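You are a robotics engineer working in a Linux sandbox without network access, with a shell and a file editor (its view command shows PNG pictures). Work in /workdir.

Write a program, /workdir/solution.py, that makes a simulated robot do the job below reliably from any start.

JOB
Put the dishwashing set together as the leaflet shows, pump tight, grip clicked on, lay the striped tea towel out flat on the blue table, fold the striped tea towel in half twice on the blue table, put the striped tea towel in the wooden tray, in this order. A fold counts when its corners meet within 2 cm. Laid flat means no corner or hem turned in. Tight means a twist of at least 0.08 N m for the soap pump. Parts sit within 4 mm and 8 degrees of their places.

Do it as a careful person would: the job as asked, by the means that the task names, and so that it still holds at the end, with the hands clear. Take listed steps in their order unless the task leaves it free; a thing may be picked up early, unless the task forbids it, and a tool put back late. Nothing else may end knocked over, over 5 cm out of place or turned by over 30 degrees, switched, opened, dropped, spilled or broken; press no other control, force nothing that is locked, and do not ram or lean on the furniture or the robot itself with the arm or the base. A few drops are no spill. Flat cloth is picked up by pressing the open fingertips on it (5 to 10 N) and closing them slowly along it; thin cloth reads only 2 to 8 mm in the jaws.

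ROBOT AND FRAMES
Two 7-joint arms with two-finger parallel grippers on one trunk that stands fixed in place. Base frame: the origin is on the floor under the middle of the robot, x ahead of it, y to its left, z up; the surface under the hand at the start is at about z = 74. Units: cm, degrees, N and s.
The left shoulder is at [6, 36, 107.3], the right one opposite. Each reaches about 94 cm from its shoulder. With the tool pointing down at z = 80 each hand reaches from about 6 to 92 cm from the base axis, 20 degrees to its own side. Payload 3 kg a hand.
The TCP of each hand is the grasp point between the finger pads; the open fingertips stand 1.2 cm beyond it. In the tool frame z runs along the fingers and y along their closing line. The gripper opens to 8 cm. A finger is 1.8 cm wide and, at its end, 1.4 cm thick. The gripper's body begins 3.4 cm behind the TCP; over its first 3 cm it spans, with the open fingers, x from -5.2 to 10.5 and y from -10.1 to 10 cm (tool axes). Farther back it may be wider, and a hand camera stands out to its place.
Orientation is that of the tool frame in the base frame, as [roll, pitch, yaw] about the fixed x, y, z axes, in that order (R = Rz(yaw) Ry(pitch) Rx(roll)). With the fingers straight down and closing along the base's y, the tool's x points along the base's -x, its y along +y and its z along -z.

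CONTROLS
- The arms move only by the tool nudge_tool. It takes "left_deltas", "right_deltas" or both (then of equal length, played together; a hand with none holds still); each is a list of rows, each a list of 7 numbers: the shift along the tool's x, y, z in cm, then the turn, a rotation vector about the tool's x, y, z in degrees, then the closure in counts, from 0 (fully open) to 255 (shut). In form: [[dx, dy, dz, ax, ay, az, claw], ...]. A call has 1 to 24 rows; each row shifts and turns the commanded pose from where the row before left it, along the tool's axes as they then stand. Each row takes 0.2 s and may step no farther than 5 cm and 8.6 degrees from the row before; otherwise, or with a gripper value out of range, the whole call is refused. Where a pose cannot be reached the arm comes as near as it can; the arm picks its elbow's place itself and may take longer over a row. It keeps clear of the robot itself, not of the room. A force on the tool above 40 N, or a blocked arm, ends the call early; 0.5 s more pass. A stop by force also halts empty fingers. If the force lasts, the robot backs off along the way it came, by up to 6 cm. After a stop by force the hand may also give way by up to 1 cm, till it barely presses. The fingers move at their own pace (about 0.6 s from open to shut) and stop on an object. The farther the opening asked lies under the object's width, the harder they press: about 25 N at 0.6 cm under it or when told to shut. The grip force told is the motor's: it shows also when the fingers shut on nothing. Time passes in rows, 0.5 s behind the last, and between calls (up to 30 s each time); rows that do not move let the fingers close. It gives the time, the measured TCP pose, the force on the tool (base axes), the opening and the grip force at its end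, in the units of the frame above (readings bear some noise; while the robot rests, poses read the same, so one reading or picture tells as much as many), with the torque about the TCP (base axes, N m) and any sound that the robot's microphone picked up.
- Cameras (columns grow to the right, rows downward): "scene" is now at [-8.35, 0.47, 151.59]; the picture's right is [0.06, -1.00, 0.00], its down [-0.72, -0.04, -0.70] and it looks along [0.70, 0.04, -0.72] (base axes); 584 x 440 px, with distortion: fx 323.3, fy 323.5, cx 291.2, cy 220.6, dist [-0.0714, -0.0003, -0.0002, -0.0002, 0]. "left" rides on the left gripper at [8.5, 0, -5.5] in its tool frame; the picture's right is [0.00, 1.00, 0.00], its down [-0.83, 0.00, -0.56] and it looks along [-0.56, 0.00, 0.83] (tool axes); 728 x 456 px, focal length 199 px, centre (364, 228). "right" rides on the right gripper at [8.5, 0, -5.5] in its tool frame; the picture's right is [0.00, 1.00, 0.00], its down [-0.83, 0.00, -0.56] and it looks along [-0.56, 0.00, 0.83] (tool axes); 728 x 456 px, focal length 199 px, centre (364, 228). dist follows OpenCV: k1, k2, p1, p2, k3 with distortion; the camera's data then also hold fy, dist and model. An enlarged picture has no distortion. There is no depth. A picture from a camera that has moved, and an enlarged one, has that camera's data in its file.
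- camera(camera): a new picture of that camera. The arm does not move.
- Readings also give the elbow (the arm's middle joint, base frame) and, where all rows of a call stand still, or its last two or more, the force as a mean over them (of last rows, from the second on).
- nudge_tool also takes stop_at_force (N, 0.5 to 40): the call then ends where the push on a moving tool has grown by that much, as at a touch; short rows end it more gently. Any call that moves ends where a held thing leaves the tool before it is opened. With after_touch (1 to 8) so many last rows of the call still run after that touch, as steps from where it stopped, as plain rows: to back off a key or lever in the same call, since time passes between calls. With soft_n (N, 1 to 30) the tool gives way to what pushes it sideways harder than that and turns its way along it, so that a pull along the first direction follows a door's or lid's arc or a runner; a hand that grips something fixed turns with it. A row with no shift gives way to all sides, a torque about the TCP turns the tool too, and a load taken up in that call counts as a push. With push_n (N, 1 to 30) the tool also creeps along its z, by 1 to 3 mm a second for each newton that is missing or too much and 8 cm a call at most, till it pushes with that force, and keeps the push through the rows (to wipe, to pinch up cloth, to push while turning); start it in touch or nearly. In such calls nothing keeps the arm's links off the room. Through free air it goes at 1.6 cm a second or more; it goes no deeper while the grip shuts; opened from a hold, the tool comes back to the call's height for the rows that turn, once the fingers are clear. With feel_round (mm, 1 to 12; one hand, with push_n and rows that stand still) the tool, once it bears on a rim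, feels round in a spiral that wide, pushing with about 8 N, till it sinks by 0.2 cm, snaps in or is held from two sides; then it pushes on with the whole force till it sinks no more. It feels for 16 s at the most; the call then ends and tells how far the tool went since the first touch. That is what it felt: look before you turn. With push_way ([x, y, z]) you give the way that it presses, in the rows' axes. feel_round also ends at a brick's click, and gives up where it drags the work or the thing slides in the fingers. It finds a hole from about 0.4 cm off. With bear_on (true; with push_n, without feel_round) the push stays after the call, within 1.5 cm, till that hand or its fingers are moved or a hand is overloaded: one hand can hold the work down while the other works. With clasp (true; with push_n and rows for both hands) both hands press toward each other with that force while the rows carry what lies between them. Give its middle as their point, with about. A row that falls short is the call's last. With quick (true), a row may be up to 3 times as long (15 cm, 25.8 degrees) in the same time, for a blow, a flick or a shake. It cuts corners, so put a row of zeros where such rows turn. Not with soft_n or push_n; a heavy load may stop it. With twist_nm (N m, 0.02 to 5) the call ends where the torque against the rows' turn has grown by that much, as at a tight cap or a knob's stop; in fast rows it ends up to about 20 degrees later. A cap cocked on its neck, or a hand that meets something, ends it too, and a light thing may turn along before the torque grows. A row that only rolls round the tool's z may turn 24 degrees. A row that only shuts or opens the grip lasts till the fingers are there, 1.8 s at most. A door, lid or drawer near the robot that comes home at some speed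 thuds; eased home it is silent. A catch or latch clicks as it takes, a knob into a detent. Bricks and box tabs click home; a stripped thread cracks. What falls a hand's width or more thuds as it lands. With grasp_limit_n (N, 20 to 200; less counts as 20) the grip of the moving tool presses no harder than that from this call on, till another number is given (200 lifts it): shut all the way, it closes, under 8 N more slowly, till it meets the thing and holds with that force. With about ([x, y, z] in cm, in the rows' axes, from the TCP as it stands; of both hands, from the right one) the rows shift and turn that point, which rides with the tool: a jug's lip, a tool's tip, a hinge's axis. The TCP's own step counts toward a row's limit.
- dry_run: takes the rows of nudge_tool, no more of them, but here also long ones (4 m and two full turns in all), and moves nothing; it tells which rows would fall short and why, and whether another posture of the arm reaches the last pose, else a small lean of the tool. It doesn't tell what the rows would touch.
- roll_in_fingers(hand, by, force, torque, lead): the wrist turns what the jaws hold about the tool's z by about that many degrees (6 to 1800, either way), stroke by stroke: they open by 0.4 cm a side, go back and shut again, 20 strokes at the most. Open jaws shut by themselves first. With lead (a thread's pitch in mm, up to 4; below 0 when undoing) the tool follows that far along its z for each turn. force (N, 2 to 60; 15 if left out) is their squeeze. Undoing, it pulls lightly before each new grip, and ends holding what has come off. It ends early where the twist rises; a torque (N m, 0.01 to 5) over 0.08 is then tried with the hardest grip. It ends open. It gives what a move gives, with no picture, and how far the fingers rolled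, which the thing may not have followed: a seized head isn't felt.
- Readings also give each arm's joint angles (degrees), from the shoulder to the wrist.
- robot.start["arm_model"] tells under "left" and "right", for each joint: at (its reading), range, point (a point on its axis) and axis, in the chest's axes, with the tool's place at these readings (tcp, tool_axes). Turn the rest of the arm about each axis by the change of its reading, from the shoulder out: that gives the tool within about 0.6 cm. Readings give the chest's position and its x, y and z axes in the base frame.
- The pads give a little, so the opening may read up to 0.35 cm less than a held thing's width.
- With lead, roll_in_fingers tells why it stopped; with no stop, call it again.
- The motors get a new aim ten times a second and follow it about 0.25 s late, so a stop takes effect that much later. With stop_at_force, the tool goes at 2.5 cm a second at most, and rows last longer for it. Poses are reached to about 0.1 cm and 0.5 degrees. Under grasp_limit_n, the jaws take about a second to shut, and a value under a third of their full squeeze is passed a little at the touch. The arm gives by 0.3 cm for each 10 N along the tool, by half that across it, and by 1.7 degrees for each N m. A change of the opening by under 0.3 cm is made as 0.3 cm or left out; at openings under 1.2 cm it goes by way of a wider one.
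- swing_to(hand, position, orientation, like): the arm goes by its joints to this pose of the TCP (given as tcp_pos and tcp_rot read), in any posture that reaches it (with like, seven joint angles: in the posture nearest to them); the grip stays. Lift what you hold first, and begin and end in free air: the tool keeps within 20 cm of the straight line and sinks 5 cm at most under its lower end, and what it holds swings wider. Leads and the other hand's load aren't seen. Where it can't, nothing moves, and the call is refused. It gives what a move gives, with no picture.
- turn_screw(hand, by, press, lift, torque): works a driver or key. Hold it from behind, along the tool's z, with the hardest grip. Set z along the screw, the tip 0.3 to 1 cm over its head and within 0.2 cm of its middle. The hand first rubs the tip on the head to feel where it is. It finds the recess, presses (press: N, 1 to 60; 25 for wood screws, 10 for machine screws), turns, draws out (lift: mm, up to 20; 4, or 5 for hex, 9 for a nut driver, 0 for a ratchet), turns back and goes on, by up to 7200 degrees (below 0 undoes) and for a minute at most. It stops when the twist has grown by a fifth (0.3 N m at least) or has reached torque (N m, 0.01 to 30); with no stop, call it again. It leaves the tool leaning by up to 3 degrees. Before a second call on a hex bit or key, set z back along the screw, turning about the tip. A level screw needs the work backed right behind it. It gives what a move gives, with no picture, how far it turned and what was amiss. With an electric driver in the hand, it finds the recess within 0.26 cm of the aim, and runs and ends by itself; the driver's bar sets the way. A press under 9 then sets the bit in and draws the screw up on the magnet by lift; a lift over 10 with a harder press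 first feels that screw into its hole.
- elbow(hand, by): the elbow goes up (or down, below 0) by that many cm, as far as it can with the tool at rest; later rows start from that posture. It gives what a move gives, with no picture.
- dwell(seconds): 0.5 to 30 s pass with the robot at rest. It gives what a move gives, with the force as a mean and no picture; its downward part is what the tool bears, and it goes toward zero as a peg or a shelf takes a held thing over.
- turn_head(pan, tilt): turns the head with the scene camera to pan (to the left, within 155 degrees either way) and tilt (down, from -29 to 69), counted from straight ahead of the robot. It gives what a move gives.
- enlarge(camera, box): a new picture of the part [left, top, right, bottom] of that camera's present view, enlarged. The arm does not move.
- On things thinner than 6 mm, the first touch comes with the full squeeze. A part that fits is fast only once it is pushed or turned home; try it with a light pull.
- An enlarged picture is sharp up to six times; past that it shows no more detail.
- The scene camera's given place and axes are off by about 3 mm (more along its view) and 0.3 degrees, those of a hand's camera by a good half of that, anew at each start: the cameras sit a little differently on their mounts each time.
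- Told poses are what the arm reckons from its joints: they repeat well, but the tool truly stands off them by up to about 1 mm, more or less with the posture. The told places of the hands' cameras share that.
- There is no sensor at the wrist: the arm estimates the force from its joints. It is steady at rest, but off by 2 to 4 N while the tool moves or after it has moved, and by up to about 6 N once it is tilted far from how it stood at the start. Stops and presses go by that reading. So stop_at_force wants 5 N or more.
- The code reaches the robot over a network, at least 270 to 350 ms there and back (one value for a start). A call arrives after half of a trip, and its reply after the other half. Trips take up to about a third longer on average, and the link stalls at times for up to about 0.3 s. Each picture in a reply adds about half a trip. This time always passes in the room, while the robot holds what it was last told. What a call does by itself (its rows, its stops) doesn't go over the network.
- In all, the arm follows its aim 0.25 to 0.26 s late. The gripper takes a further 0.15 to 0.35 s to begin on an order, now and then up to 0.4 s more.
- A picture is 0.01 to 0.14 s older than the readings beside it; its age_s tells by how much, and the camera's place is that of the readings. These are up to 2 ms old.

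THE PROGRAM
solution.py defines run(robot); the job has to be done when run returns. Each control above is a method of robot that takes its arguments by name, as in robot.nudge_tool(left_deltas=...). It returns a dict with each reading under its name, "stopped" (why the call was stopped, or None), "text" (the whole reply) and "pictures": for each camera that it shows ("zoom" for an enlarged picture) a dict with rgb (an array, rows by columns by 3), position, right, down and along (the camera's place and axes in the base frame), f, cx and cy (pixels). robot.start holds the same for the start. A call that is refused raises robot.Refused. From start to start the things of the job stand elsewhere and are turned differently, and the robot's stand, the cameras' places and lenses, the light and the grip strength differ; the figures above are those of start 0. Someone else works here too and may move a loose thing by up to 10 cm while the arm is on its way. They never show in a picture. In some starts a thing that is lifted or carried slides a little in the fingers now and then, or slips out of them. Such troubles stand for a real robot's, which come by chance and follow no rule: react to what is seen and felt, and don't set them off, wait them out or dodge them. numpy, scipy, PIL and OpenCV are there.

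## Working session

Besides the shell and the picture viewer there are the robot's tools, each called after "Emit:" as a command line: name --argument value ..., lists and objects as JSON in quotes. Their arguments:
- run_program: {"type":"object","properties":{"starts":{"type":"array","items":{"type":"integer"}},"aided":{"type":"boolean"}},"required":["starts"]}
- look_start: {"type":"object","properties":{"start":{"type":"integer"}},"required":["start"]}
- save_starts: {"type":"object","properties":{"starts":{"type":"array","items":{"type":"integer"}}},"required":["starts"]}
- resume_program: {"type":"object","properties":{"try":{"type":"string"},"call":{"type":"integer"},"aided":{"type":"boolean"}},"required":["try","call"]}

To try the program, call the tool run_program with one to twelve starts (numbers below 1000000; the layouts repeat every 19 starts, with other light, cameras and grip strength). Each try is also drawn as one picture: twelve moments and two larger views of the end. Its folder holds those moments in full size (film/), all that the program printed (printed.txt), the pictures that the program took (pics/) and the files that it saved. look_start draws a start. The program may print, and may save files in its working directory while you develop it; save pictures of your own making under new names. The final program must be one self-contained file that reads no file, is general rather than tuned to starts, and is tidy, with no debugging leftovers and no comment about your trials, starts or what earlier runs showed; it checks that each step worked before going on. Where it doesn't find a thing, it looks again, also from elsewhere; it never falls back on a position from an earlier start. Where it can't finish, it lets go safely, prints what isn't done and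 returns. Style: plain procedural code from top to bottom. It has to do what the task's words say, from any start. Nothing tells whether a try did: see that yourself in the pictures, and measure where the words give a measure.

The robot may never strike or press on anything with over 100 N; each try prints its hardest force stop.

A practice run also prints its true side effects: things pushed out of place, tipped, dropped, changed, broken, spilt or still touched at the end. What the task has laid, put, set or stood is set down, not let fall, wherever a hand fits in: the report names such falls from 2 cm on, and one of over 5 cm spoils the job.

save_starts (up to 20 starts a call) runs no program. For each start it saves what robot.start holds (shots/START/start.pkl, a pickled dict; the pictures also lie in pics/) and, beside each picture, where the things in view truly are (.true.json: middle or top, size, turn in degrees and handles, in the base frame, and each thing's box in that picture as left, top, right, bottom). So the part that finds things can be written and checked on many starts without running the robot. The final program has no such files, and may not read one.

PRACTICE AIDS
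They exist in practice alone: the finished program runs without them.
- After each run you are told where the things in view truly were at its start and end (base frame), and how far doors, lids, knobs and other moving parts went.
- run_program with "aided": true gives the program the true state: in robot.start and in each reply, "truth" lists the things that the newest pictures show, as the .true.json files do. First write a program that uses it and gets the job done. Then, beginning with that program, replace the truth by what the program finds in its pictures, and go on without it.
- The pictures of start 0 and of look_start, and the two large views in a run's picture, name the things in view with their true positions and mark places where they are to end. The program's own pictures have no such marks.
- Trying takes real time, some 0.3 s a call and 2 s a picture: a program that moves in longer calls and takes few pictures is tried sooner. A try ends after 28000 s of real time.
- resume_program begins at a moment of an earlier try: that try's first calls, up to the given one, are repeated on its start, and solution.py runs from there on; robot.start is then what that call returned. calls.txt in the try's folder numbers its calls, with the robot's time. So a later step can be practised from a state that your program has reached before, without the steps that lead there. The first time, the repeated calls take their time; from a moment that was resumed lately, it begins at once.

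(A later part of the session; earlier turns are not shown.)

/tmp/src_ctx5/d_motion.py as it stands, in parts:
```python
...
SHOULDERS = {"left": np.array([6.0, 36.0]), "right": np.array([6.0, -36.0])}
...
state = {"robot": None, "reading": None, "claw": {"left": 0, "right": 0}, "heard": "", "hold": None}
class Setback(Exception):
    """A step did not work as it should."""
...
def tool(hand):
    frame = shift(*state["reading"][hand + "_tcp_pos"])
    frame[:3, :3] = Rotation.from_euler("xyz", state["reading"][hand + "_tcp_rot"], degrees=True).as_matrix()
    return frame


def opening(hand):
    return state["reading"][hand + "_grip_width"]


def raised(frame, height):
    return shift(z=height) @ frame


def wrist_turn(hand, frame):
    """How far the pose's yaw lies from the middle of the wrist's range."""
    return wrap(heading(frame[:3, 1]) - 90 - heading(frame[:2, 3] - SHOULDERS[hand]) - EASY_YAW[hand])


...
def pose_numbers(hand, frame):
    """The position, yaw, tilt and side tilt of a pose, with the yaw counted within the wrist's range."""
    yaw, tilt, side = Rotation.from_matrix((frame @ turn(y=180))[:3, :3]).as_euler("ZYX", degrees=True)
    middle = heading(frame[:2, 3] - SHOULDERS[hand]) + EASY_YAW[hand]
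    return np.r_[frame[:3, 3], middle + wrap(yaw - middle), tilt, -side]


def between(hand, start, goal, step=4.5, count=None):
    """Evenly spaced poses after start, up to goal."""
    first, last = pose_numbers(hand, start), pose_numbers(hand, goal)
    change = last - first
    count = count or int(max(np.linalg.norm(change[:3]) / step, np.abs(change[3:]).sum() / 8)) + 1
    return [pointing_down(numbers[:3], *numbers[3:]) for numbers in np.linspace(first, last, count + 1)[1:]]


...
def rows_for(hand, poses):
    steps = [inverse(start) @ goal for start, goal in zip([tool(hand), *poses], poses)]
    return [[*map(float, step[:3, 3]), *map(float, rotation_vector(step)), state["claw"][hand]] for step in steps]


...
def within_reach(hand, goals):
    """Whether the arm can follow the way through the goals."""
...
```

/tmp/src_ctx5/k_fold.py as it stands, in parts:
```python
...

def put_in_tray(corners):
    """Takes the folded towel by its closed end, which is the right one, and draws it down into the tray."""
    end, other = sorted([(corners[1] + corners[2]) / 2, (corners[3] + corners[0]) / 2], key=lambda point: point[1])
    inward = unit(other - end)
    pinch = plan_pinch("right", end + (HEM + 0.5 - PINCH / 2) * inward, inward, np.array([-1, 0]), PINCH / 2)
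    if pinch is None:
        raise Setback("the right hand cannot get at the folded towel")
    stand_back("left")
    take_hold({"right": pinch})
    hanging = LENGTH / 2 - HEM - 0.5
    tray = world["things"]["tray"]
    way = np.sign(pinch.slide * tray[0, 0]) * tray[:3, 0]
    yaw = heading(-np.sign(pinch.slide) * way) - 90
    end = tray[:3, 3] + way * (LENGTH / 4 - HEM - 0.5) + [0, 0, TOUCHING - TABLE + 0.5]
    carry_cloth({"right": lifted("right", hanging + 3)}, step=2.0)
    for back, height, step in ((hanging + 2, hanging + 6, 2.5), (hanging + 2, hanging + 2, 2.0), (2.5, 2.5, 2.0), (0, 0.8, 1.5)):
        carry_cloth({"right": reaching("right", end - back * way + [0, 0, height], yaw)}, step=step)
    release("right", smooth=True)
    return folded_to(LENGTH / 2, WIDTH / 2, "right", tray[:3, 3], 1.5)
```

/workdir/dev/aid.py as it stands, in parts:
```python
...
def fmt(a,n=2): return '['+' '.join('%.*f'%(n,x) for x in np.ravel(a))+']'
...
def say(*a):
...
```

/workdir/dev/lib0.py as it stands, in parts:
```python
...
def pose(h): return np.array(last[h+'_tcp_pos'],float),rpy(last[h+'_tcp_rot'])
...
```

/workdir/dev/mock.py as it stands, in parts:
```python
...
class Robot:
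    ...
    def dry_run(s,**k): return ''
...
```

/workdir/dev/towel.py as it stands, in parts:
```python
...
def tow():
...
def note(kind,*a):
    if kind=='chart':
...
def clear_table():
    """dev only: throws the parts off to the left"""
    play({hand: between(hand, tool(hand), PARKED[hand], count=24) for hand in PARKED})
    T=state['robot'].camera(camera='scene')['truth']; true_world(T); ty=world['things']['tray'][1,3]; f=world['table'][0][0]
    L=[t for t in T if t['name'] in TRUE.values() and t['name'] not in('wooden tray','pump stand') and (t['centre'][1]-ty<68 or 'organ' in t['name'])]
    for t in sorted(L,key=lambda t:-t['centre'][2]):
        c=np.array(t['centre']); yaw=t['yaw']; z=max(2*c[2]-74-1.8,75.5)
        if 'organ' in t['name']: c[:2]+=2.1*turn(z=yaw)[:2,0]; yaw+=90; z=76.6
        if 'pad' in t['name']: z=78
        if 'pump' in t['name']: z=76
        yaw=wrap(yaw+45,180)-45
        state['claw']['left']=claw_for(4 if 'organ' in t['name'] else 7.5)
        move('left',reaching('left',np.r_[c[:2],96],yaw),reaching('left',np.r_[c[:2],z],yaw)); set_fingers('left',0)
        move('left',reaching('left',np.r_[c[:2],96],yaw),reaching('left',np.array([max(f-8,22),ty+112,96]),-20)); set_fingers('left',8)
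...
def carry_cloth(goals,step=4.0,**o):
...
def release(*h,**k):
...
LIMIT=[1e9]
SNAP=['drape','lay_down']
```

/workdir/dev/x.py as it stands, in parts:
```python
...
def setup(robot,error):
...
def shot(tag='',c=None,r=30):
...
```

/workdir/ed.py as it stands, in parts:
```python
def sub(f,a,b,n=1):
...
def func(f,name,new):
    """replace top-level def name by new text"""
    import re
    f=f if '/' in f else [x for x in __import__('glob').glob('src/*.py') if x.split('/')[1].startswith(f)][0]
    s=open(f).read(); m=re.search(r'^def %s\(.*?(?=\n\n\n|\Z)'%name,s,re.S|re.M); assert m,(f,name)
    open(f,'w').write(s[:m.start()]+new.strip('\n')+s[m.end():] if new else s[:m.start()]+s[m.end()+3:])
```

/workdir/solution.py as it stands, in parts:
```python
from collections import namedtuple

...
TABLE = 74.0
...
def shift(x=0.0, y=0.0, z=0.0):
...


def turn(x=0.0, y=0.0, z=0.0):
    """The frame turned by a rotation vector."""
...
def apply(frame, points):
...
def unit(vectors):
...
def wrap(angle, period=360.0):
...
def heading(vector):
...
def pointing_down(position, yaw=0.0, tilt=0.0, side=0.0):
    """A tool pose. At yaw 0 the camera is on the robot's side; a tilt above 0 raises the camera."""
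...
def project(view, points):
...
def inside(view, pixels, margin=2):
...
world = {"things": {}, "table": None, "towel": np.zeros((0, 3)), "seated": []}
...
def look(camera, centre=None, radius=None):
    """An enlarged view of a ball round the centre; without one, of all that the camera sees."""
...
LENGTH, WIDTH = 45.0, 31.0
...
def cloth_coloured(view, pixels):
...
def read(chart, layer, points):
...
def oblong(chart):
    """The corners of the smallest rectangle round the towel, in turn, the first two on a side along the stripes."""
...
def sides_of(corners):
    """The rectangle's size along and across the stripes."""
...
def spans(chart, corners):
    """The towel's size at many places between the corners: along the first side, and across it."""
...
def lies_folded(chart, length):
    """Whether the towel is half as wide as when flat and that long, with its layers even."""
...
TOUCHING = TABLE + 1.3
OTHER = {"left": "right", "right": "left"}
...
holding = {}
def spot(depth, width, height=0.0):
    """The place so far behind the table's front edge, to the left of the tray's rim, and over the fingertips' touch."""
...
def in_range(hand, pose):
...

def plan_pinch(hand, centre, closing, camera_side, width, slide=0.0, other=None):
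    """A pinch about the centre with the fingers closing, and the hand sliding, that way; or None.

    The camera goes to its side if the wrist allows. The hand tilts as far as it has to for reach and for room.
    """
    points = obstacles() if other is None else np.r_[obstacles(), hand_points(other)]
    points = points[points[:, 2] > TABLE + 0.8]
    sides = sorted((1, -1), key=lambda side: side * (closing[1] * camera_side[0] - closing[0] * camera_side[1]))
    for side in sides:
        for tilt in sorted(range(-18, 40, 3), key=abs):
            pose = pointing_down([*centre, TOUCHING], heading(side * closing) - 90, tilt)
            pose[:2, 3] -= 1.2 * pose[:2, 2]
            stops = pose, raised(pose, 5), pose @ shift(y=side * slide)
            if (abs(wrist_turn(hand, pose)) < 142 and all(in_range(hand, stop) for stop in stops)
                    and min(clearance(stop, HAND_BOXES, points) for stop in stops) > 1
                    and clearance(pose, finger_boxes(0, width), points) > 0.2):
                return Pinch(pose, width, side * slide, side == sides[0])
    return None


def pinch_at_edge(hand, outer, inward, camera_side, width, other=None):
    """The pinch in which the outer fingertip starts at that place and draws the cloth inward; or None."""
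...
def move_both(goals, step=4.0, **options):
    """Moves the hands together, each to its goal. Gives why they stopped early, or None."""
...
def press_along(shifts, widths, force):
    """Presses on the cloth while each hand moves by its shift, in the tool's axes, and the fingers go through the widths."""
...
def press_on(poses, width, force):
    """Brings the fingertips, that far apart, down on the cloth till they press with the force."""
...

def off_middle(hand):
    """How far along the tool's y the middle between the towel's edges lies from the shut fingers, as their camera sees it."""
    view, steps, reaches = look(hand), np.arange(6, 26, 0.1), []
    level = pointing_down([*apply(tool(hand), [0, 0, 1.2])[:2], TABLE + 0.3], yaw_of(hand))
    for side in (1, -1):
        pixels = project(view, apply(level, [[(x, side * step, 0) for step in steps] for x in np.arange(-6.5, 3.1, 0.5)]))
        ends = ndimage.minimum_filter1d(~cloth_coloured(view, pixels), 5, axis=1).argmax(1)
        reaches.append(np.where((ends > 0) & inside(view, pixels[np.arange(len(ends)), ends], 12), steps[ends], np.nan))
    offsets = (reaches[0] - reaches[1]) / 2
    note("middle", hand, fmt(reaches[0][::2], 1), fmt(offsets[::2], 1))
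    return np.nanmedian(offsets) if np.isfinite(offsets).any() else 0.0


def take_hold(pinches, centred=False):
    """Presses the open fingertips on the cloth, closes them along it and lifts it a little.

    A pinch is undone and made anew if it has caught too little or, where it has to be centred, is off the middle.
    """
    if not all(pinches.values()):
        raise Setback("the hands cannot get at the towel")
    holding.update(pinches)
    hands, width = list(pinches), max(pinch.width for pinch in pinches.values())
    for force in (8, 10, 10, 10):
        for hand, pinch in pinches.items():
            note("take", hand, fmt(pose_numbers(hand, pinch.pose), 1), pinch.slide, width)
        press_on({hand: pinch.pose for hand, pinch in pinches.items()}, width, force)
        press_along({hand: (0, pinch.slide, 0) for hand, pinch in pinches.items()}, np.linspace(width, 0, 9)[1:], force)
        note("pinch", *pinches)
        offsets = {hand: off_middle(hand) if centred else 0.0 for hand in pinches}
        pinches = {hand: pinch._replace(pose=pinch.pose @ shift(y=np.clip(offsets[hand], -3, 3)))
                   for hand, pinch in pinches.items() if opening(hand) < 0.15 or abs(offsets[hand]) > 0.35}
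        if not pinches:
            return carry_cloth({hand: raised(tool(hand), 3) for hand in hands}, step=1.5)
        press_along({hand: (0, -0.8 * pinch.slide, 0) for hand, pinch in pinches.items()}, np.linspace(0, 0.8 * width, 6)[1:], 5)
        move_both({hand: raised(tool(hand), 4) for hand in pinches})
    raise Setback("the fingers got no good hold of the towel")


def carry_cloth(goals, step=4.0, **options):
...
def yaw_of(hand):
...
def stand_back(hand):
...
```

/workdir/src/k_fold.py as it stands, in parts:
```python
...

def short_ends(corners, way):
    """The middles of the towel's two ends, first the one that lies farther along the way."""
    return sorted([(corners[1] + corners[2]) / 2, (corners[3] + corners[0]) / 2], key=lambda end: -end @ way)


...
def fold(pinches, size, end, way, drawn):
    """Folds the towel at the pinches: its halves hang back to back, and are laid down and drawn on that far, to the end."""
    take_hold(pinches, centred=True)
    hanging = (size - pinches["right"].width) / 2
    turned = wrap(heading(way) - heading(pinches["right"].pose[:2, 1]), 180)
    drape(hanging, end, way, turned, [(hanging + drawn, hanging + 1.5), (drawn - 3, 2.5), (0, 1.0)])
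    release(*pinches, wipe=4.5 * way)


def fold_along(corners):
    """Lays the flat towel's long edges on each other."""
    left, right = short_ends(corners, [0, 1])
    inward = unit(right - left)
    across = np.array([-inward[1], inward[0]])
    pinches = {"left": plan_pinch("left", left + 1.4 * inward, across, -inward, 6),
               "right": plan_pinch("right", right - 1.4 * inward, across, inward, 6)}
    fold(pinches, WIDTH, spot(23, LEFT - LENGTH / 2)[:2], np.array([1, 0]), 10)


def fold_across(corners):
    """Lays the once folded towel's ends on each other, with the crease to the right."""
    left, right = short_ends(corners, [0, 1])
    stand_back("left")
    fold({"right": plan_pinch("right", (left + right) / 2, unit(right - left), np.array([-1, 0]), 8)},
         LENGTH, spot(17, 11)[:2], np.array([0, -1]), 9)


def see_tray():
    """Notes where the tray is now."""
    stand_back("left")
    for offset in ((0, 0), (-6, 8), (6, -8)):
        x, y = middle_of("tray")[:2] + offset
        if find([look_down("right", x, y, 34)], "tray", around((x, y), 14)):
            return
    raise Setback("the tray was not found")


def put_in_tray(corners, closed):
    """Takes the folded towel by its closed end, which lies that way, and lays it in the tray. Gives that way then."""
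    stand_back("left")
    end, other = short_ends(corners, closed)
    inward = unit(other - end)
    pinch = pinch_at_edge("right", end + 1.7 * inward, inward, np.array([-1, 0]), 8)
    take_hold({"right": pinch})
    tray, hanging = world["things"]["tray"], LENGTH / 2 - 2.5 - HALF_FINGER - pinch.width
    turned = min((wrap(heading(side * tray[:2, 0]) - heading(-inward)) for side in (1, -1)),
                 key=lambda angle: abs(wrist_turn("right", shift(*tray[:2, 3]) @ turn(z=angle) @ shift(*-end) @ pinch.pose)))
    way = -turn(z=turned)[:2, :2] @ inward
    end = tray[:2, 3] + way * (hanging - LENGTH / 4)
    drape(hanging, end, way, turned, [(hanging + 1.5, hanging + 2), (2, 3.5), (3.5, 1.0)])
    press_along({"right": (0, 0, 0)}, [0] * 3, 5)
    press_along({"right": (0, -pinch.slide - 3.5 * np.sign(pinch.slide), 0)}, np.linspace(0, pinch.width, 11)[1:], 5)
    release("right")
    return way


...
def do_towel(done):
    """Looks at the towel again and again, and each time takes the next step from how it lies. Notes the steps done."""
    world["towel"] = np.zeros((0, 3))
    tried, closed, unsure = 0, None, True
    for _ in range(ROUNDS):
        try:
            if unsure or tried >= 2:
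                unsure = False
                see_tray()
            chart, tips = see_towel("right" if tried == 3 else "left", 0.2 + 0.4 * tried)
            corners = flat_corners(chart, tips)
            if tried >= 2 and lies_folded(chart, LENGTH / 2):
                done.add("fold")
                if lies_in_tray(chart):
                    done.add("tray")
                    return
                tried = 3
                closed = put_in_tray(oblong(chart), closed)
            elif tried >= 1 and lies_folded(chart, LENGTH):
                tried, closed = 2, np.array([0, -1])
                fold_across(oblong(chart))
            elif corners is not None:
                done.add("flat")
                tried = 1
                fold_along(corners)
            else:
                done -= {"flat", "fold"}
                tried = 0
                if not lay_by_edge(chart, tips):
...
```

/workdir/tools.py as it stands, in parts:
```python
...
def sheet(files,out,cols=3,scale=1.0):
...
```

```bash
cd /workdir && cp -r src /tmp/src_ctx6 && cat ed.py && grep -n "within_reach" src/*.py | head && python - <<'P'
from ed import *
func('j','reaching','''def leaning(hand, pose):
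    """The pose, leaning from or to the shoulder as little as the arm needs to get there."""
    axis = np.cross([*unit(pose[:2, 3] - SHOULDERS[hand]), 0], [0, 0, 1])
    poses = [shift(*pose[:3, 3]) @ turn(*lean * axis) @ shift(*-pose[:3, 3]) @ pose for lean in sorted(range(-30, 72, 2), key=abs)]
    return next((pose for pose in poses if in_range(hand, pose)), poses[-1])


def reaching(hand, position, yaw):
    """The pose with the fingers down and that yaw, as nearly as the arm can."""
    twist = wrist_turn(hand, pointing_down(position, yaw))
    return leaning(hand, pointing_down(position, yaw + np.clip(twist, -135, 135) - twist))
''')
sub('j','def plan_pinch(hand, centre, closing, camera_side, width, slide=0.0, other=None):','def plan_pinch(hand, centre, closing, camera_side, width, slide=0.0, other=None, best_tilt=0.0):')
sub('j','for tilt in sorted(range(-18, 40, 3), key=abs):','for tilt in sorted(range(-18, 40, 3), key=lambda tilt: abs(tilt - best_tilt)):')
func('j','off_middle','''def off_middle(hand):
    """How far along the tool's y the middle between the towel's edges lies from the shut fingers, as their camera sees it."""
    view, steps, reaches = look(hand), np.arange(5, 26, 0.1), []
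    level = pointing_down([*apply(tool(hand), [0, 0, 1.2])[:2], TABLE + 0.3], yaw_of(hand))
    for side in (1, -1):
        pixels = project(view, apply(level, [[(x, side * step, 0) for step in steps] for x in np.arange(-5, 5.1, 0.5)]))
        ends = ndimage.minimum_filter1d(~cloth_coloured(view, pixels), 5, axis=1).argmax(1)
        reaches.append(np.where((ends > 0) & inside(view, pixels[np.arange(len(ends)), ends], 12), steps[ends], np.nan))
    offsets = (reaches[0] - reaches[1]) / 2
    note("middle", hand, fmt(reaches[0][::2], 1), fmt(offsets[::2], 1))
    return np.nanmedian(offsets) if np.isfinite(offsets).any() else 0.0
''')
func('j','take_hold','''def take_hold(pinches, centred=False):
    """Presses the open fingertips on the cloth, closes them along it and lifts it a little.

    The pinches are undone and made anew if one has caught too little or, where it has to be centred, is off the middle.
    """
    if not all(pinches.values()):
        raise Setback("the hands cannot get at the towel")
    holding.update(pinches)
    width = max(pinch.width for pinch in pinches.values())
    for force in (8, 10, 10, 10):
        for hand, pinch in pinches.items():
            note("take", hand, fmt(pose_numbers(hand, pinch.pose), 1), pinch.slide, width)
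        press_on({hand: pinch.pose for hand, pinch in pinches.items()}, width, force)
        press_along({hand: (0, pinch.slide, 0) for hand, pinch in pinches.items()}, np.linspace(width, 0, 9)[1:], force)
        note("pinch", *pinches)
        move_both({hand: raised(tool(hand), 3) for hand in pinches}, step=1.5)
        offsets = {hand: off_middle(hand) if centred else 0.0 for hand in pinches}
        if all(opening(hand) > 0.14 and abs(offsets[hand]) < 0.4 for hand in pinches):
            return
        move_both({hand: raised(tool(hand), -3) for hand in pinches}, step=1.0, stop_at_force=6)
        press_along({hand: (0, -0.8 * pinch.slide, 0) for hand, pinch in pinches.items()}, np.linspace(0, 0.8 * width, 6)[1:], 5)
        move_both({hand: raised(tool(hand), 4) for hand in pinches})
        pinches = {hand: pinch._replace(pose=pinch.pose @ shift(y=np.clip(offsets[hand], -3, 3))) for hand, pinch in pinches.items()}
    raise Setback("the fingers got no good hold of the towel")
''')
func('i','lies_folded','''def lies_folded(chart, width):
    """Whether the towel is half as long as when flat and that wide, with its layers even."""
    corners = oblong(chart)
    lengths, widths = spans(chart, corners)
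    note("folded", fmt(sides_of(corners), 1), fmt(lengths, 1), fmt(widths, 1))
    excess = sides_of(corners) - [LENGTH / 2, width]
    return excess.max() < 2.5 and np.median(lengths) > LENGTH / 2 - 2.5 and np.median(widths) > width - 2
''')
s=open('src/k_fold.py').read()
i=s.index('def short_ends'); j=s.index('def see_tray')
s=s[:i]+'''def short_ends(corners):
    """The middles of the towel's two ends: the left one, then the right one."""
    return sorted([(corners[1] + corners[2]) / 2, (corners[3] + corners[0]) / 2], key=lambda end: -end[1])


def drape(pinches, size, end, way):
    """The hands' poses that fold the towel at the pinches.

    They lift it till its halves hang back to back, and lay it down by drawing it along the way to the end.
    It comes down at a low slope, so that its hems are swept behind it.
    """
    middle = np.mean([pinch.pose[:2, 3] for pinch in pinches.values()], axis=0)
    hanging = (size - pinches["right"].width) / 2
    turned = turn(z=wrap(heading(way) - heading(pinches["right"].pose[:2, 1]), 180))
    stops = [(hanging + 8.5, hanging + 3), (hanging - 1.5, hanging - 2.5), (3, 2.5), (0, 1)]
    moves = [shift(z=hanging + 3)] + [shift(*end - short * way, height) @ turned @ shift(*-middle) for short, height in stops]
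    return [{hand: leaning(hand, move @ pinch.pose) for hand, pinch in pinches.items()} for move in moves]


def fold(options, size, end, way):
    """Folds the towel with the pinches, of those offered, with which the arms can best follow."""
    def shortfall(pinches):
        stops = [{hand: raised(pinch.pose, 7) for hand, pinch in pinches.items()}, *drape(pinches, size, end, way)]
        return trial_shortfall(stops)

    options = [pinches for pinches in options if all(pinches.values())]
    if not options:
        raise Setback("the hands cannot get at the towel")
    pinches = min(options, key=shortfall)
    take_hold(pinches, centred=True)
    for goals in drape(holding, size, end, way):
        carry_cloth(goals, step=2.0)
    release(*pinches, wipe=(pinches["right"].width / 2 + 1.5) * way)


def fold_across(corners):
    """Lays the flat towel's ends on each other, with the crease to the right. The nearer hand leans out of the way."""
    near, far = sorted([(corners[0] + corners[1]) / 2, (corners[2] + corners[3]) / 2], key=lambda edge: edge[0])
    line = unit(far - near)
    across, tilt = np.array([-line[1], line[0]]), np.clip(3 * (near[0] - 23), 0, 36)
    options = [{hand: plan_pinch(hand, far - 1.4 * line, across, line, 6),
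                OTHER[hand]: plan_pinch(OTHER[hand], near + 1.6 * line, across, line, 6, best_tilt=tilt)}
               for hand in sorted(OTHER, key=lambda hand: abs(SHOULDERS[hand][1] - far[1]))]
    for hand in OTHER:
        stand_back(hand)
    fold(options, LENGTH, spot(WIDTH / 2 + 1.5, 9)[:2], np.array([0, -1]))


def fold_along(corners):
    """Lays the once folded towel's long edges on each other, and leaves it beside the tray."""
    left, right = short_ends(corners)
    line = unit(right - left)
    across = np.array([-line[1], line[0]])
    pinches = {"left": plan_pinch("left", left + 2 * line, across, -line, 7), "right": plan_pinch("right", right - 2 * line, across, line, 7)}
    beside = world["things"]["tray"][0, 3] - world["table"][0][0]
    fold([pinches], WIDTH, spot(beside + 4.2, LENGTH / 4 + 7)[:2], np.array([1, 0]))


'''+s[j:]
open('src/k_fold.py','w').write(s)
func('k','put_in_tray','''def put_in_tray(corners):
    """Takes the folded towel by its closed end and draws it over the rim into the tray."""
    stand_back("left")
    other, end = short_ends(corners)
    inward = unit(other - end)
    pinch = pinch_at_edge("right", end + 1.5 * inward, inward, np.array([-1, 0]), 5)
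    take_hold({"right": pinch})
    tray, trailing = world["things"]["tray"], np.linalg.norm(other - tool("right")[:2, 3])
    way = np.sign(-tray[1, 1]) * tray[:2, 1]
    facing = shift(*-tool("right")[:2, 3]) @ raised(tool("right"), TOUCHING - tool("right")[2, 3])
    for along, height in ((-15.5, 9), (-7, 9), (trailing - 12, 4), (trailing - 9.8, 1.5)):
        goal = shift(*tray[:2, 3] + along * way, height) @ turn(z=wrap(heading(way) - heading(-inward))) @ facing
        carry_cloth({"right": leaning("right", goal)}, step=1.5)
    press_along({"right": (0, 0, 0)}, [0] * 4, 5)
    press_along({"right": (0, -0.6 * pinch.slide, 0)}, np.linspace(0, 0.6 * pinch.width, 7)[1:], 5)
    release("right")
''')
sub('k','''            if tried >= 2 and lies_folded(chart, LENGTH / 2):''','''            if tried >= 2 and lies_folded(chart, WIDTH / 2):''')
sub('k','''                closed = put_in_tray(oblong(chart), closed)
            elif tried >= 1 and lies_folded(chart, LENGTH):
                tried, closed = 2, np.array([0, -1])
                fold_across(oblong(chart))''','''                put_in_tray(oblong(chart))
            elif tried >= 1 and lies_folded(chart, WIDTH):
                tried = 2
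                fold_along(oblong(chart))''')
sub('k','''                fold_along(corners)''','''                fold_across(corners)''')
sub('k','tried, closed, unsure = 0, None, True','tried, unsure = 0, True')
s=open('src/d_motion.py').read()
s=s.rstrip()+'''


def trial_shortfall(stops):
    """By how much the hands would miss their way if they went through the stops together."""
    paths = {hand: [tool(hand)] for hand in stops[0]}
    for goals in stops:
        for hand, goal in goals.items():
            paths[hand] += between(hand, paths[hand][-1], goal, count=24 // len(stops))
    reply = state["robot"].dry_run(**{hand + "_deltas": rows_for(hand, poses[1:]) for hand, poses in paths.items()})
    note("trial", reply.replace("\\n", " | ")[:300])
    return sum(map(float, re.findall(r"short by ([\\d.]+) cm", reply)))


'''
open('src/d_motion.py','w').write(s)
sub('a','from collections import namedtuple','import re\nfrom collections import namedtuple')
P
cat > dev/e15.py <<'E'
def run(robot):
    setup(robot,[0.06,-0.03,-0.42]); LIMIT[0]=state['reading']['t']+230
    world['things']['leaflet']=shift(80,23,74); done=set(); SNAP[:]=['fold','put_in_tray']
    try: do_towel(done)
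    except TimeoutError: pass
    say('DONE',done,tow()); shot('end')
E
cat >> dev/towel.py <<'E'
_see=see_towel
def see_towel(*a,**k):
    if state['reading']['t']>LIMIT[0]: raise TimeoutError
    return _see(*a,**k)
E
sed -i 's/    if who in SNAP and step<=2.0 or (who==.lay_down. and .lay_down. in SNAP and step==2.5): snap(who)/    if who in SNAP and step<=2.0 or (who=="lay_down" and "lay_down" in SNAP and step==2.5): snap(who); say("  at",*[fmt(tool(h)[:3,3],1) for h in goals],tow())/' dev/towel.py
./mk.sh a-k dev/aid.py dev/towel.py dev/x.py dev/e15.py; python -m pyflakes solution.py 2>/dev/null | grep -v redefinition | head
```

```text
def sub(f,a,b,n=1):
    f=f if '/' in f else [x for x in __import__('glob').glob('src/*.py') if x.split('/')[1].startswith(f)][0]
    s=open(f).read(); assert a in s,(f,a); open(f,'w').write(s.replace(a,b,n))
def func(f,name,new):
    """replace top-level def name by new text"""
    import re
    f=f if '/' in f else [x for x in __import__('glob').glob('src/*.py') if x.split('/')[1].startswith(f)][0]
    s=open(f).read(); m=re.search(r'^def %s\(.*?(?=\n\n\n|\Z)'%name,s,re.S|re.M); assert m,(f,name)
    open(f,'w').write(s[:m.start()]+new.strip('\n')+s[m.end():] if new else s[:m.start()]+s[m.end()+3:])
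src/d_motion.py:101:def within_reach(hand, goals):
src/g_take.py:78:        if within_reach("left", [raised(above, max(tool("left")[2, 3] - above[2, 3], 0)), above, pose]):
2207 solution.py
```

Emit:
resume_program --try "022_start18" --call 268 --aided true

```text
start 18: the program crashed; ended at 744 s after 11 calls; force stops 0; side effects: st grid on the floor; st pad1 on the floor; st pad2 on the floor; st bottle on the floor; st pump on the floor; st soap on the floor; picture: runs/025_start18/film.png
truly, at the start (base frame, cm): stoneware organizer middle [71.6, 26.5, 75.5], turned -102.0 degrees; drain insert middle [58.0, 20.5, 76.3], turned -15.0 degrees; scouring pad middle [64.9, 45.8, 76.5], turned -130.0 degrees; scouring pad middle [47.2, 13.4, 76.5], turned -122.0 degrees; amber soap bottle middle [70.8, -2.8, 79.1], turned 87.0 degrees; brush cup middle [47.3, -3.6, 75.4], turned 3.0 degrees; dish soap cake middle [54.3, 8.9, 74.6], turned -20.0 degrees; pot brush head middle [47.1, 21.9, 76.3], turned -96.0 degrees; soap pump middle [51.2, 6.6, 76.2], turned 33.0 degrees; pot brush grip middle [61.5, -1.3, 75.8], turned 40.0 degrees; striped tea towel middle [68.0, -15.7, 76.7], its own corners [[69.4, -14.0, 74.3], [78.9, -8.5, 76.7], [66.7, -10.9, 79.8], [62.1, -27.8, 74.1]], 16% lying open; blue table top [69.9, -5.0, 74.0], turned -90.0 degrees; tray top [60.0, -42.0, 74.5], turned -90.0 degrees; pump stand middle [57.5, 34.0, 78.2], turned -90.0 degrees; wooden tray middle [60.0, -42.0, 75.1], turned -90.0 degrees
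truly, at the end (base frame, cm): stoneware organizer middle [68.9, 40.0, 75.5], turned -82.0 degrees; drain insert middle [37.2, 67.5, 2.8], turned 31.0 degrees; scouring pad middle [42.8, 79.5, 1.7], turned 155.0 degrees; scouring pad middle [41.8, 75.5, 2.9], turned 154.0 degrees; amber soap bottle middle [55.7, 70.5, 2.9], turned 90.0 degrees; brush cup middle [-231.0, -580.0, -5998.7], turned -24.0 degrees; dish soap cake middle [30.0, 69.8, 2.1], turned -24.0 degrees; pot brush head middle [38.6, 71.0, 2.8], turned 133.0 degrees; soap pump middle [37.5, 75.3, 2.8], turned -93.0 degrees; pot brush grip middle [36.0, 79.4, 2.3], turned -146.0 degrees; striped tea towel middle [57.0, -6.0, 74.1], its own corners [[41.1, -28.3, 74.3], [72.5, -28.3, 74.1], [72.1, 16.7, 74.5], [41.1, 16.4, 74.1]], 99% lying open; blue table top [69.9, -5.0, 74.0], turned -90.0 degrees; tray top [60.0, -42.0, 74.5], turned -90.0 degrees
Traceback (most recent call last):
  File "solution.py", line 2205, in run
    try: do_towel(done)
         ~~~~~~~~^^^^^^
  File "solution.py", line 1968, in do_towel
    fold_across(corners)
    ~~~~~~~~~~~^^^^^^^^^
  File "solution.py", line 1898, in fold_across
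    fold(options, LENGTH, spot(WIDTH / 2 + 1.5, 9)[:2], np.array([0, -1]))
    ~~~~^^^^^^^^^^^^^^^^^^^^^^^^^^^^^^^^^^^^^^^^^^^^^^^^^^^^^^^^^^^^^^^^^^
  File "solution.py", line 1881, in fold
    pinches = min(options, key=shortfall)
  File "solution.py", line 1876, in shortfall
    return trial_shortfall(stops)
  File "solution.py", line 610, in trial_shortfall
    note("trial", reply.replace("\n", " | ")[:300])
                  ^^^^^^^^^^^^^
AttributeError: 'dict' object has no attribute 'replace'
```

```bash
cd /workdir; cat runs/025_start18/log.txt | cut -c1-250; rm -f v.png; python -c "
from tools import *
sheet(sorted(glob.glob('runs/025_start18/snap*.jpg')),'v.png',5,.9)"
```

```text
 715.2 table ((39.9, 99.9), (-65.0, 55.0)) leaflet None [41.1 -28.3 74.3] [72.5 -28.3 74.1] [72.1 16.7 74.5] [41.1 16.4 74.1] open 0.99 top 74.6
 726.1 find tray 0.79 e[-0.03 -0.00 -0.00]
 737.1 chart #0 area 1.05 [41.1 -28.3 74.3] [72.5 -28.3 74.1] [72.1 16.7 74.5] [41.1 16.4 74.1] open 0.99 top 74.6
 737.1 flat [46.1 45.2 45.5 45.5 45.4 45.7 45.2 45.9 45.8 45.6 45.9 45.4] [31.8 31.8 32.0 32.2 32.0 32.2 32.2 32.2 32.4 32.0 32.2 32.4]Traceback (most recent call last):
  File "<string>", line 3, in <module>
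    sheet(sorted(glob.glob('runs/025_start18/snap*.jpg')),'v.png',5,.9)
    ~~~~~^^^^^^^^^^^^^^^^^^^^^^^^^^^^^^^^^^^^^^^^^^^^^^^^^^^^^^^^^^^^^^
  File "/workdir/tools.py", line 14, in sheet
    h=max(i.shape[0] for i in ims); w=max(i.shape[1] for i in ims)
ValueError: max() iterable argument is empty
```

View /workdir/v.png

```text
The path /workdir/v.png does not exist. Please provide a valid path.
```

```bash
cd /workdir && sed -n 45,100p src/g_take.py && python - <<'P'
from ed import *
sub('d','''for hand, poses in paths.items()})
    note("trial"''','''for hand, poses in paths.items()})["text"]
    note("trial"''')
func('d','within_reach','')
sub('g','''if within_reach("left", [raised(above, max(tool("left")[2, 3] - above[2, 3], 0)), above, pose]):''','''if trial_shortfall([{"left": stop} for stop in (raised(above, max(tool("left")[2, 3] - above[2, 3], 0)), above, pose)]) < 1:''')
P
./mk.sh a-k dev/aid.py dev/towel.py dev/x.py dev/e15.py
```

```text
def grasp_kinds(hold):
    """The tool's poses in the part's frame. Those of one kind differ only by a turn that leaves the part alike."""
    return [[pointing_down([hold.x, 0, height], yaw, tilt) for yaw in hold.yaws] for tilt in hold.tilts for height in hold.heights]


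def spares_spout(hold, grasp):
    points = MODELS["pump"]["points"]
    return hold.part != "pump" or clearance(grasp, finger_boxes(hold.width, gape(hold, 0.8)), points[points[:, 2] > 3]) > 0.25


def roomy(poses, hold, margin, touched):
    """The tool poses that leave room round the hand, best first, each (merit, pose). The fingers may meet the touched things."""
    fingers = finger_boxes(hold.width, gape(hold, margin))
    points, own, rated = obstacles(hold.part, *touched), own_points(touched), []
    for pose in poses:
        twist = abs(wrist_turn("left", pose))
        stretch = min(arm_stretch("left", pose), arm_stretch("left", pose @ shift(z=-STAND_OFF)))
        if twist < 140 and stretch > 22.5 and pose[2, 2] < -0.15:
            room = room_at(pose, fingers, points, own)
            if room > 0.25:
                rated.append((min(room, 1.3) - twist / 400 - 2 * abs(pose[2, 1]) - pose[2, 2] / 2 - max(27 - stretch, 0) / 6, pose))
    return sorted(rated, key=lambda option: -option[0])


def ways_to_take(hold, grasps, frame):
    return roomy([frame @ grasp for grasp in grasps if spares_spout(hold, grasp)], hold, 0.8, [])


def first_in_reach(rated):
    """The best of the rated poses that the arm can get to, or None."""
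    for _, pose in rated[:8]:
        above = pose @ shift(z=-STAND_OFF)
        if within_reach("left", [raised(above, max(tool("left")[2, 3] - above[2, 3], 0)), above, pose]):
            return pose
    return None


def plan_carry(hold, frame, seat, under):
    """The tool poses for taking the part at the frame and for putting it on the seat, or None."""
    options = []
    for rank, grasps in enumerate(grasp_kinds(hold)):
        takes = ways_to_take(hold, grasps, frame)
        puts = takes and roomy([seat @ grasp for grasp in grasps], hold, 0.4, under)
        if puts:
            options.append((takes[0][0] + puts[0][0] - 0.1 * rank, takes, puts))
            if options[-1][0] > 2.8:
                break
    for merit, takes, puts in sorted(options, key=lambda option: -option[0]):
        take, put = first_in_reach(takes), first_in_reach(puts)
        if take is not None and put is not None:
            note("plan", hold.part, merit, take, put)
            return take, put
    return None


2199 solution.py
```

Emit:
resume_program --try "022_start18" --call 268 --aided true

```text
start 18: the program ran to its end; ended at 954 s after 98 calls; force stops 0; side effects: st grid on the floor; st pad1 on the floor; st pad2 on the floor; st bottle on the floor; st pump on the floor; st soap on the floor; picture: runs/026_start18/film.png
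truly, at the start (base frame, cm): stoneware organizer middle [71.6, 26.5, 75.5], turned -102.0 degrees; drain insert middle [58.0, 20.5, 76.3], turned -15.0 degrees; scouring pad middle [64.9, 45.8, 76.5], turned -130.0 degrees; scouring pad middle [47.2, 13.4, 76.5], turned -122.0 degrees; amber soap bottle middle [70.8, -2.8, 79.1], turned 87.0 degrees; brush cup middle [47.3, -3.6, 75.4], turned 3.0 degrees; dish soap cake middle [54.3, 8.9, 74.6], turned -20.0 degrees; pot brush head middle [47.1, 21.9, 76.3], turned -96.0 degrees; soap pump middle [51.2, 6.6, 76.2], turned 33.0 degrees; pot brush grip middle [61.5, -1.3, 75.8], turned 40.0 degrees; striped tea towel middle [68.0, -15.7, 76.7], its own corners [[69.4, -14.0, 74.3], [78.9, -8.5, 76.7], [66.7, -10.9, 79.8], [62.1, -27.8, 74.1]], 16% lying open; blue table top [69.9, -5.0, 74.0], turned -90.0 degrees; tray top [60.0, -42.0, 74.5], turned -90.0 degrees; pump stand middle [57.5, 34.0, 78.2], turned -90.0 degrees; wooden tray middle [60.0, -42.0, 75.1], turned -90.0 degrees
truly, at the end (base frame, cm): stoneware organizer middle [68.9, 40.0, 75.5], turned -82.0 degrees; drain insert middle [37.2, 67.5, 2.8], turned 31.0 degrees; scouring pad middle [42.8, 79.5, 1.7], turned 155.0 degrees; scouring pad middle [41.8, 75.5, 2.9], turned 154.0 degrees; amber soap bottle middle [55.7, 70.5, 2.9], turned 90.0 degrees; pot brush head middle [38.6, 71.0, 2.8], turned 133.0 degrees; striped tea towel middle [55.4, -13.8, 74.4], its own corners [[38.5, -6.3, 74.1], [69.0, -2.2, 74.7], [69.4, -1.7, 75.0], [39.9, -4.6, 74.1]], 47% lying open; blue table top [69.9, -5.0, 74.0], turned -90.0 degrees; tray top [60.0, -42.0, 74.5], turned -90.0 degrees; wooden tray middle [60.0, -42.0, 75.1], turned -90.0 degrees
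```

```bash
cd /workdir; cat runs/026_start18/log.txt | cut -c1-250; rm -f v.png; python -c "
from tools import *
sheet(sorted(glob.glob('runs/026_start18/snap*.jpg')),'v.png',5,.9)"
```

```text
 715.2 table ((39.9, 99.9), (-65.0, 55.0)) leaflet None [41.1 -28.3 74.3] [72.5 -28.3 74.1] [72.1 16.7 74.5] [41.1 16.4 74.1] open 0.99 top 74.6
 725.3 find tray 0.79 e[0.05 -0.02 0.00]
 735.4 chart #0 area 1.05 [41.1 -28.3 74.3] [72.5 -28.3 74.1] [72.1 16.7 74.5] [41.1 16.4 74.1] open 0.99 top 74.6
 735.4 flat [46.1 45.2 45.5 45.5 45.5 45.7 45.2 45.9 46.1 45.4 45.9 45.4] [31.8 32.0 32.0 32.2 32.0 32.2 32.2 32.0 32.4 32.4 32.4 32.4]
 741.4 trial every row is in reach
 741.4 trial every row is in reach
 741.4 take right [71.2 -5.9 75.3 180.4 -0.0 -0.0] -0.0 6
 741.4 take left [42.1 -6.1 75.3 -179.6 36.0 -0.0] -0.0 6
 762.4 pressed r z75.42 F8.3 l z75.69 F9.0
 768.9 pinch 0.25 0.25 [39.9 -24.1 74.2] [71.4 -25.7 74.1] [72.1 14.5 74.6] [40.9 13.8 74.1] open 0.88 top 76.1
 770.3 middle right [19.9 20.2 nan nan nan nan 7.5 nan nan nan nan] [-0.3 -0.4 nan nan nan nan nan nan nan nan nan]
 770.3 middle left [nan nan nan 18.3 18.3 18.5 18.7 18.9 18.9 18.9 19.0] [nan nan nan nan nan nan nan nan nan nan nan]
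 774.5   at [71.1 -5.9 97.8] [42.2 -6.1 97.8] [39.5 -7.1 77.9] [70.5 -6.8 76.3] [71.2 -3.0 75.9] [41.5 -7.1 75.5] open 0.08 top 98.4
 776.6    ! nudge_tool  ['right hand out of reach, approached as far as the arm can: row 3 (row 3: joint 1 at its end (1 is at the shoulder); short by 0.7 cm and 0.0 degrees)']
 776.6   miss fold [7.5 7.0]
 776.6   at [71.2 -1.5 97.8] [42.2 -1.0 97.8] [39.7 0.8 78.0] [70.6 -0.3 76.4] [71.9 2.5 76.1] [41.6 1.4 75.7] open 0.1 top 98.4
 779.6   at [71.4 -3.9 92.2] [42.4 -4.0 92.3] [39.6 -5.1 74.0] [70.9 -1.9 74.4] [71.9 0.1 74.6] [41.6 -0.7 74.1] open 0.14 top 92.7
 783.4   at [71.4 -19.1 78.0] [42.3 -19.0 77.8] [39.5 -5.2 74.1] [70.9 -2.3 74.5] [72.1 -0.6 74.8] [41.4 -0.9 74.1] open 0.46 top 78.6
 785.2   at [71.5 -22.0 76.3] [42.4 -22.0 76.4] [39.0 -6.3 74.1] [70.6 -2.4 74.2] [72.0 -1.2 74.6] [40.8 -2.0 74.1] open 0.49 top 77.0
 793.1 released ('right', 'left') {'wipe': array([ 0. , -4.5])} [38.8 -6.5 74.1] [70.3 -2.4 74.2] [71.8 -1.3 74.7] [40.6 -2.1 74.1] open 0.51 top 75.9
 807.3 chart #1 area 0.54 [38.8 -6.5 74.1] [70.3 -2.4 74.2] [71.8 -1.3 74.7] [40.6 -2.1 74.1] open 0.51 top 75.9
 807.3 flat [22.8 23.0 23.2 23.2 23.4 23.0 23.4 23.3 23.0 23.2 22.9 23.4] [32.2 32.0 32.1 32.8 32.6 32.6 32.6 32.4 32.4 32.2 32.4 31.8]
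 807.3 folded [23.4 33.0] [23.0 22.8 23.0 23.6 23.4 23.0 23.4 23.2 22.8 23.2 23.0 23.4] [32.2 32.0 32.2 32.8 32.6 32.6 32.6 32.4 32.4 32.4 32.4 31.6]
 807.3 trial every row is in reach
 807.3 take left [56.4 -3.3 75.3 -89.4 -0.0 -0.0] 0.0 7
 807.3 take right [56.6 -22.7 75.3 90.6 -0.0 -0.0] -0.0 7
 822.2 pressed l z75.56 F9.0 r z75.45 F7.4
 826.7 pinch 0.25 0.31 [40.7 -5.4 74.1] [67.7 -1.9 74.1] [69.2 -1.3 74.7] [43.2 -1.9 74.1] open 0.44 top 77.0
 828.1 middle left [14.0 14.1 14.2 14.6 14.9 14.8 14.5 nan nan nan nan] [nan nan nan -0.2 0.5 0.5 0.4 nan nan nan nan]
 828.1 middle right [nan nan 15.8 15.4 15.1 14.8 nan nan nan nan nan] [nan nan 1.0 0.8 0.6 0.4 nan nan nan nan nan]
 842.0 take left [56.9 -3.3 75.3 -89.4 -0.0 -0.0] 0.0 7
 842.0 take right [55.8 -22.7 75.3 90.6 -0.0 -0.0] -0.0 7
 850.4 pressed l z75.54 F9.1 r z75.41 F9.0
 856.0 pinch 0.31 0.42 [41.3 -5.3 74.1] [66.9 -1.4 74.5] [68.4 -1.0 75.1] [43.2 -3.1 74.1] open 0.43 top 77.2
 857.5 middle left [12.2 12.2 12.2 12.3 12.7 12.9 12.7 nan nan nan nan] [-1.9 -1.8 -1.8 -1.8 -0.6 -0.5 nan nan nan nan nan]
 857.5 middle right [13.2 13.1 12.9 13.9 14.1 14.1 13.9 nan nan nan nan] [-0.2 -0.3 -0.4 0.0 0.1 0.2 nan nan nan nan nan]
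 870.9 take left [55.1 -3.3 75.3 -89.4 -0.0 -0.0] 0.0 7
 870.9 take right [55.8 -22.7 75.3 90.6 -0.0 -0.0] -0.0 7
 879.6 pressed l z75.54 F10.0 r z75.43 F11.5
 882.3    ! nudge_tool stopped in row 6 (right hand): the held thing left the tool; the commanded pose is now the measured one []
 882.3 pinch 1.71 1.65 [40.8 -5.6 74.1] [67.8 -1.6 74.3] [68.9 -1.1 74.9] [42.8 -3.6 74.1] open 0.45 top 77.2
 884.3 middle left [14.3 14.2 14.3 14.5 14.8 14.8 14.5 nan nan nan nan] [nan nan nan 0.4 0.6 3.0 nan nan nan nan nan]
 884.3 middle right [13.9 13.7 13.5 13.4 13.8 13.8 14.0 14.1 nan nan nan] [0.0 -0.1 -0.2 -0.3 -0.1 -0.0 nan nan nan nan nan]
 897.3 take left [55.7 -3.3 75.3 -89.4 -0.0 -0.0] 0.0 7
 897.3 take right [55.9 -22.7 75.3 90.6 -0.0 -0.0] -0.0 7
 905.9 pressed l z75.55 F11.9 r z75.42 F7.8
 915.8 pinch 0.48 0.5 [40.8 -5.9 74.1] [66.6 -1.5 74.6] [67.1 -1.0 75.0] [42.3 -4.3 74.1] open 0.42 top 77.2
 917.2 middle left [12.1 12.1 12.2 12.5 12.8 12.7 12.5 nan nan nan nan] [-1.5 -1.5 nan -0.6 -0.4 nan nan nan nan nan nan]
 917.2 middle right [13.2 12.9 12.7 12.5 12.2 12.4 12.4 12.7 nan nan nan] [0.5 0.3 0.2 0.0 -0.1 0.0 0.1 nan nan nan nan]
 938.4 SETBACK the fingers got no good hold of the towel
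 943.1 released ('left', 'right') {} [38.5 -6.3 74.1] [69.0 -2.2 74.7] [69.4 -1.7 75.0] [39.9 -4.6 74.1] open 0.47 top 77.2
 951.9 find tray 0.79 e[0.02 -0.02 -0.00]
 951.9 DONE {'flat'} [38.5 -6.3 74.1] [69.0 -2.2 74.7] [69.4 -1.7 75.0] [39.9 -4.6 74.1] open 0.47 top 77.2
```

View /workdir/v.png

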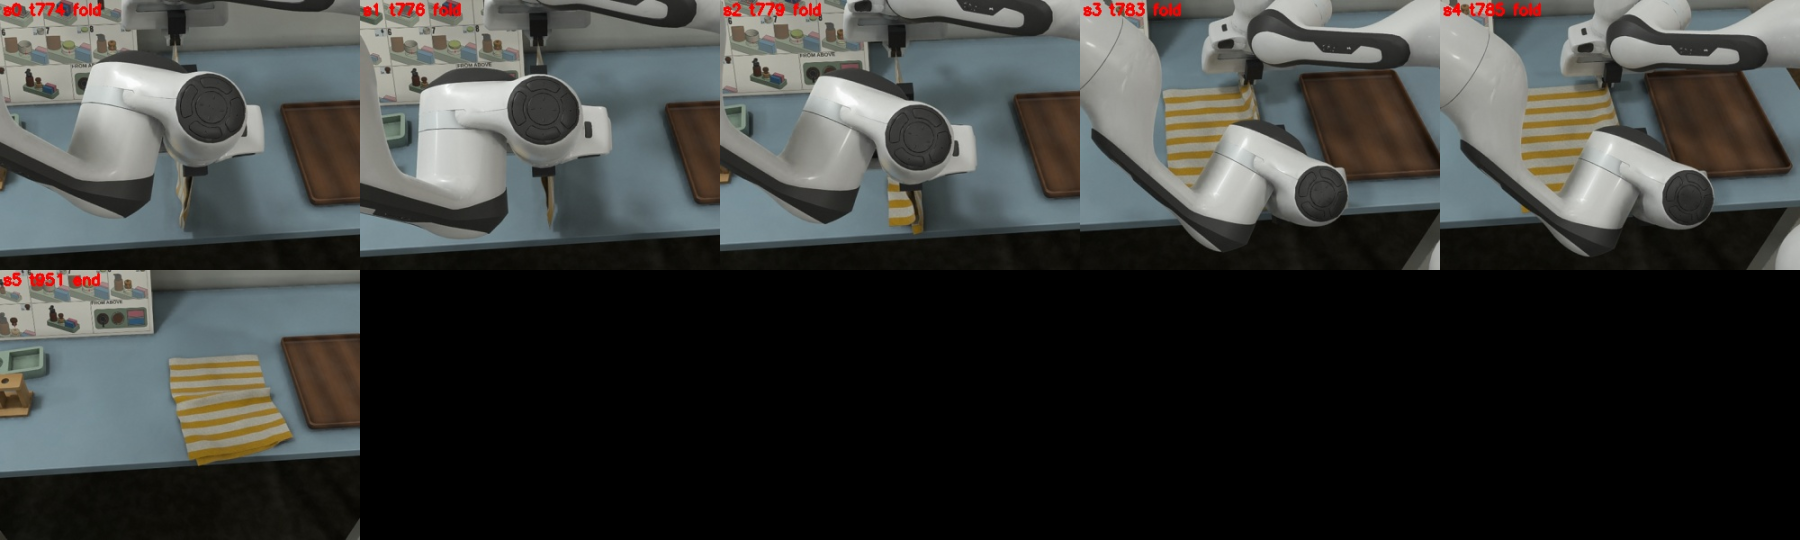

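```bash
cd /workdir && sed -n '284,300p' runs/026_start18/calls.txt | cut -c1-330; ls runs/026_start18/pics | grep png | head -20 | tr '\n' ' '; rm -f v.png; python -c "
from tools import *
F=sorted(glob.glob('runs/026_start18/pics/*.png'))
sheet(F[5:7]+F[12:15]+['runs/026_start18/chart01.jpg'],'v.png',3,.9)"
```

```text
284 757.0 s nudge_tool
285 758.5 s nudge_tool
286 760.7 s nudge_tool
287 762.4 s nudge_tool
288 768.9 s nudge_tool
289 770.3 s nudge_tool
290 770.7 s enlarge
291 771.3 s enlarge
292 774.5 s nudge_tool
293 774.9 s enlarge
294 776.6 s nudge_tool
295 777.0 s enlarge
296 779.6 s nudge_tool
297 780.0 s enlarge
298 783.4 s nudge_tool
299 783.7 s enlarge
300 785.2 s nudge_tool
314_zoom.png 315_scene.png 316_left.png 317_right.png 320_zoom.png 323_zoom.png 337_zoom.png 338_zoom.png 340_zoom.png 342_zoom.png 344_zoom.png 346_zoom.png 348_zoom.png 358_zoom.png 367_zoom.png 368_zoom.png 380_zoom.png 381_zoom.png 392_zoom.png 393_zoom.png 
```

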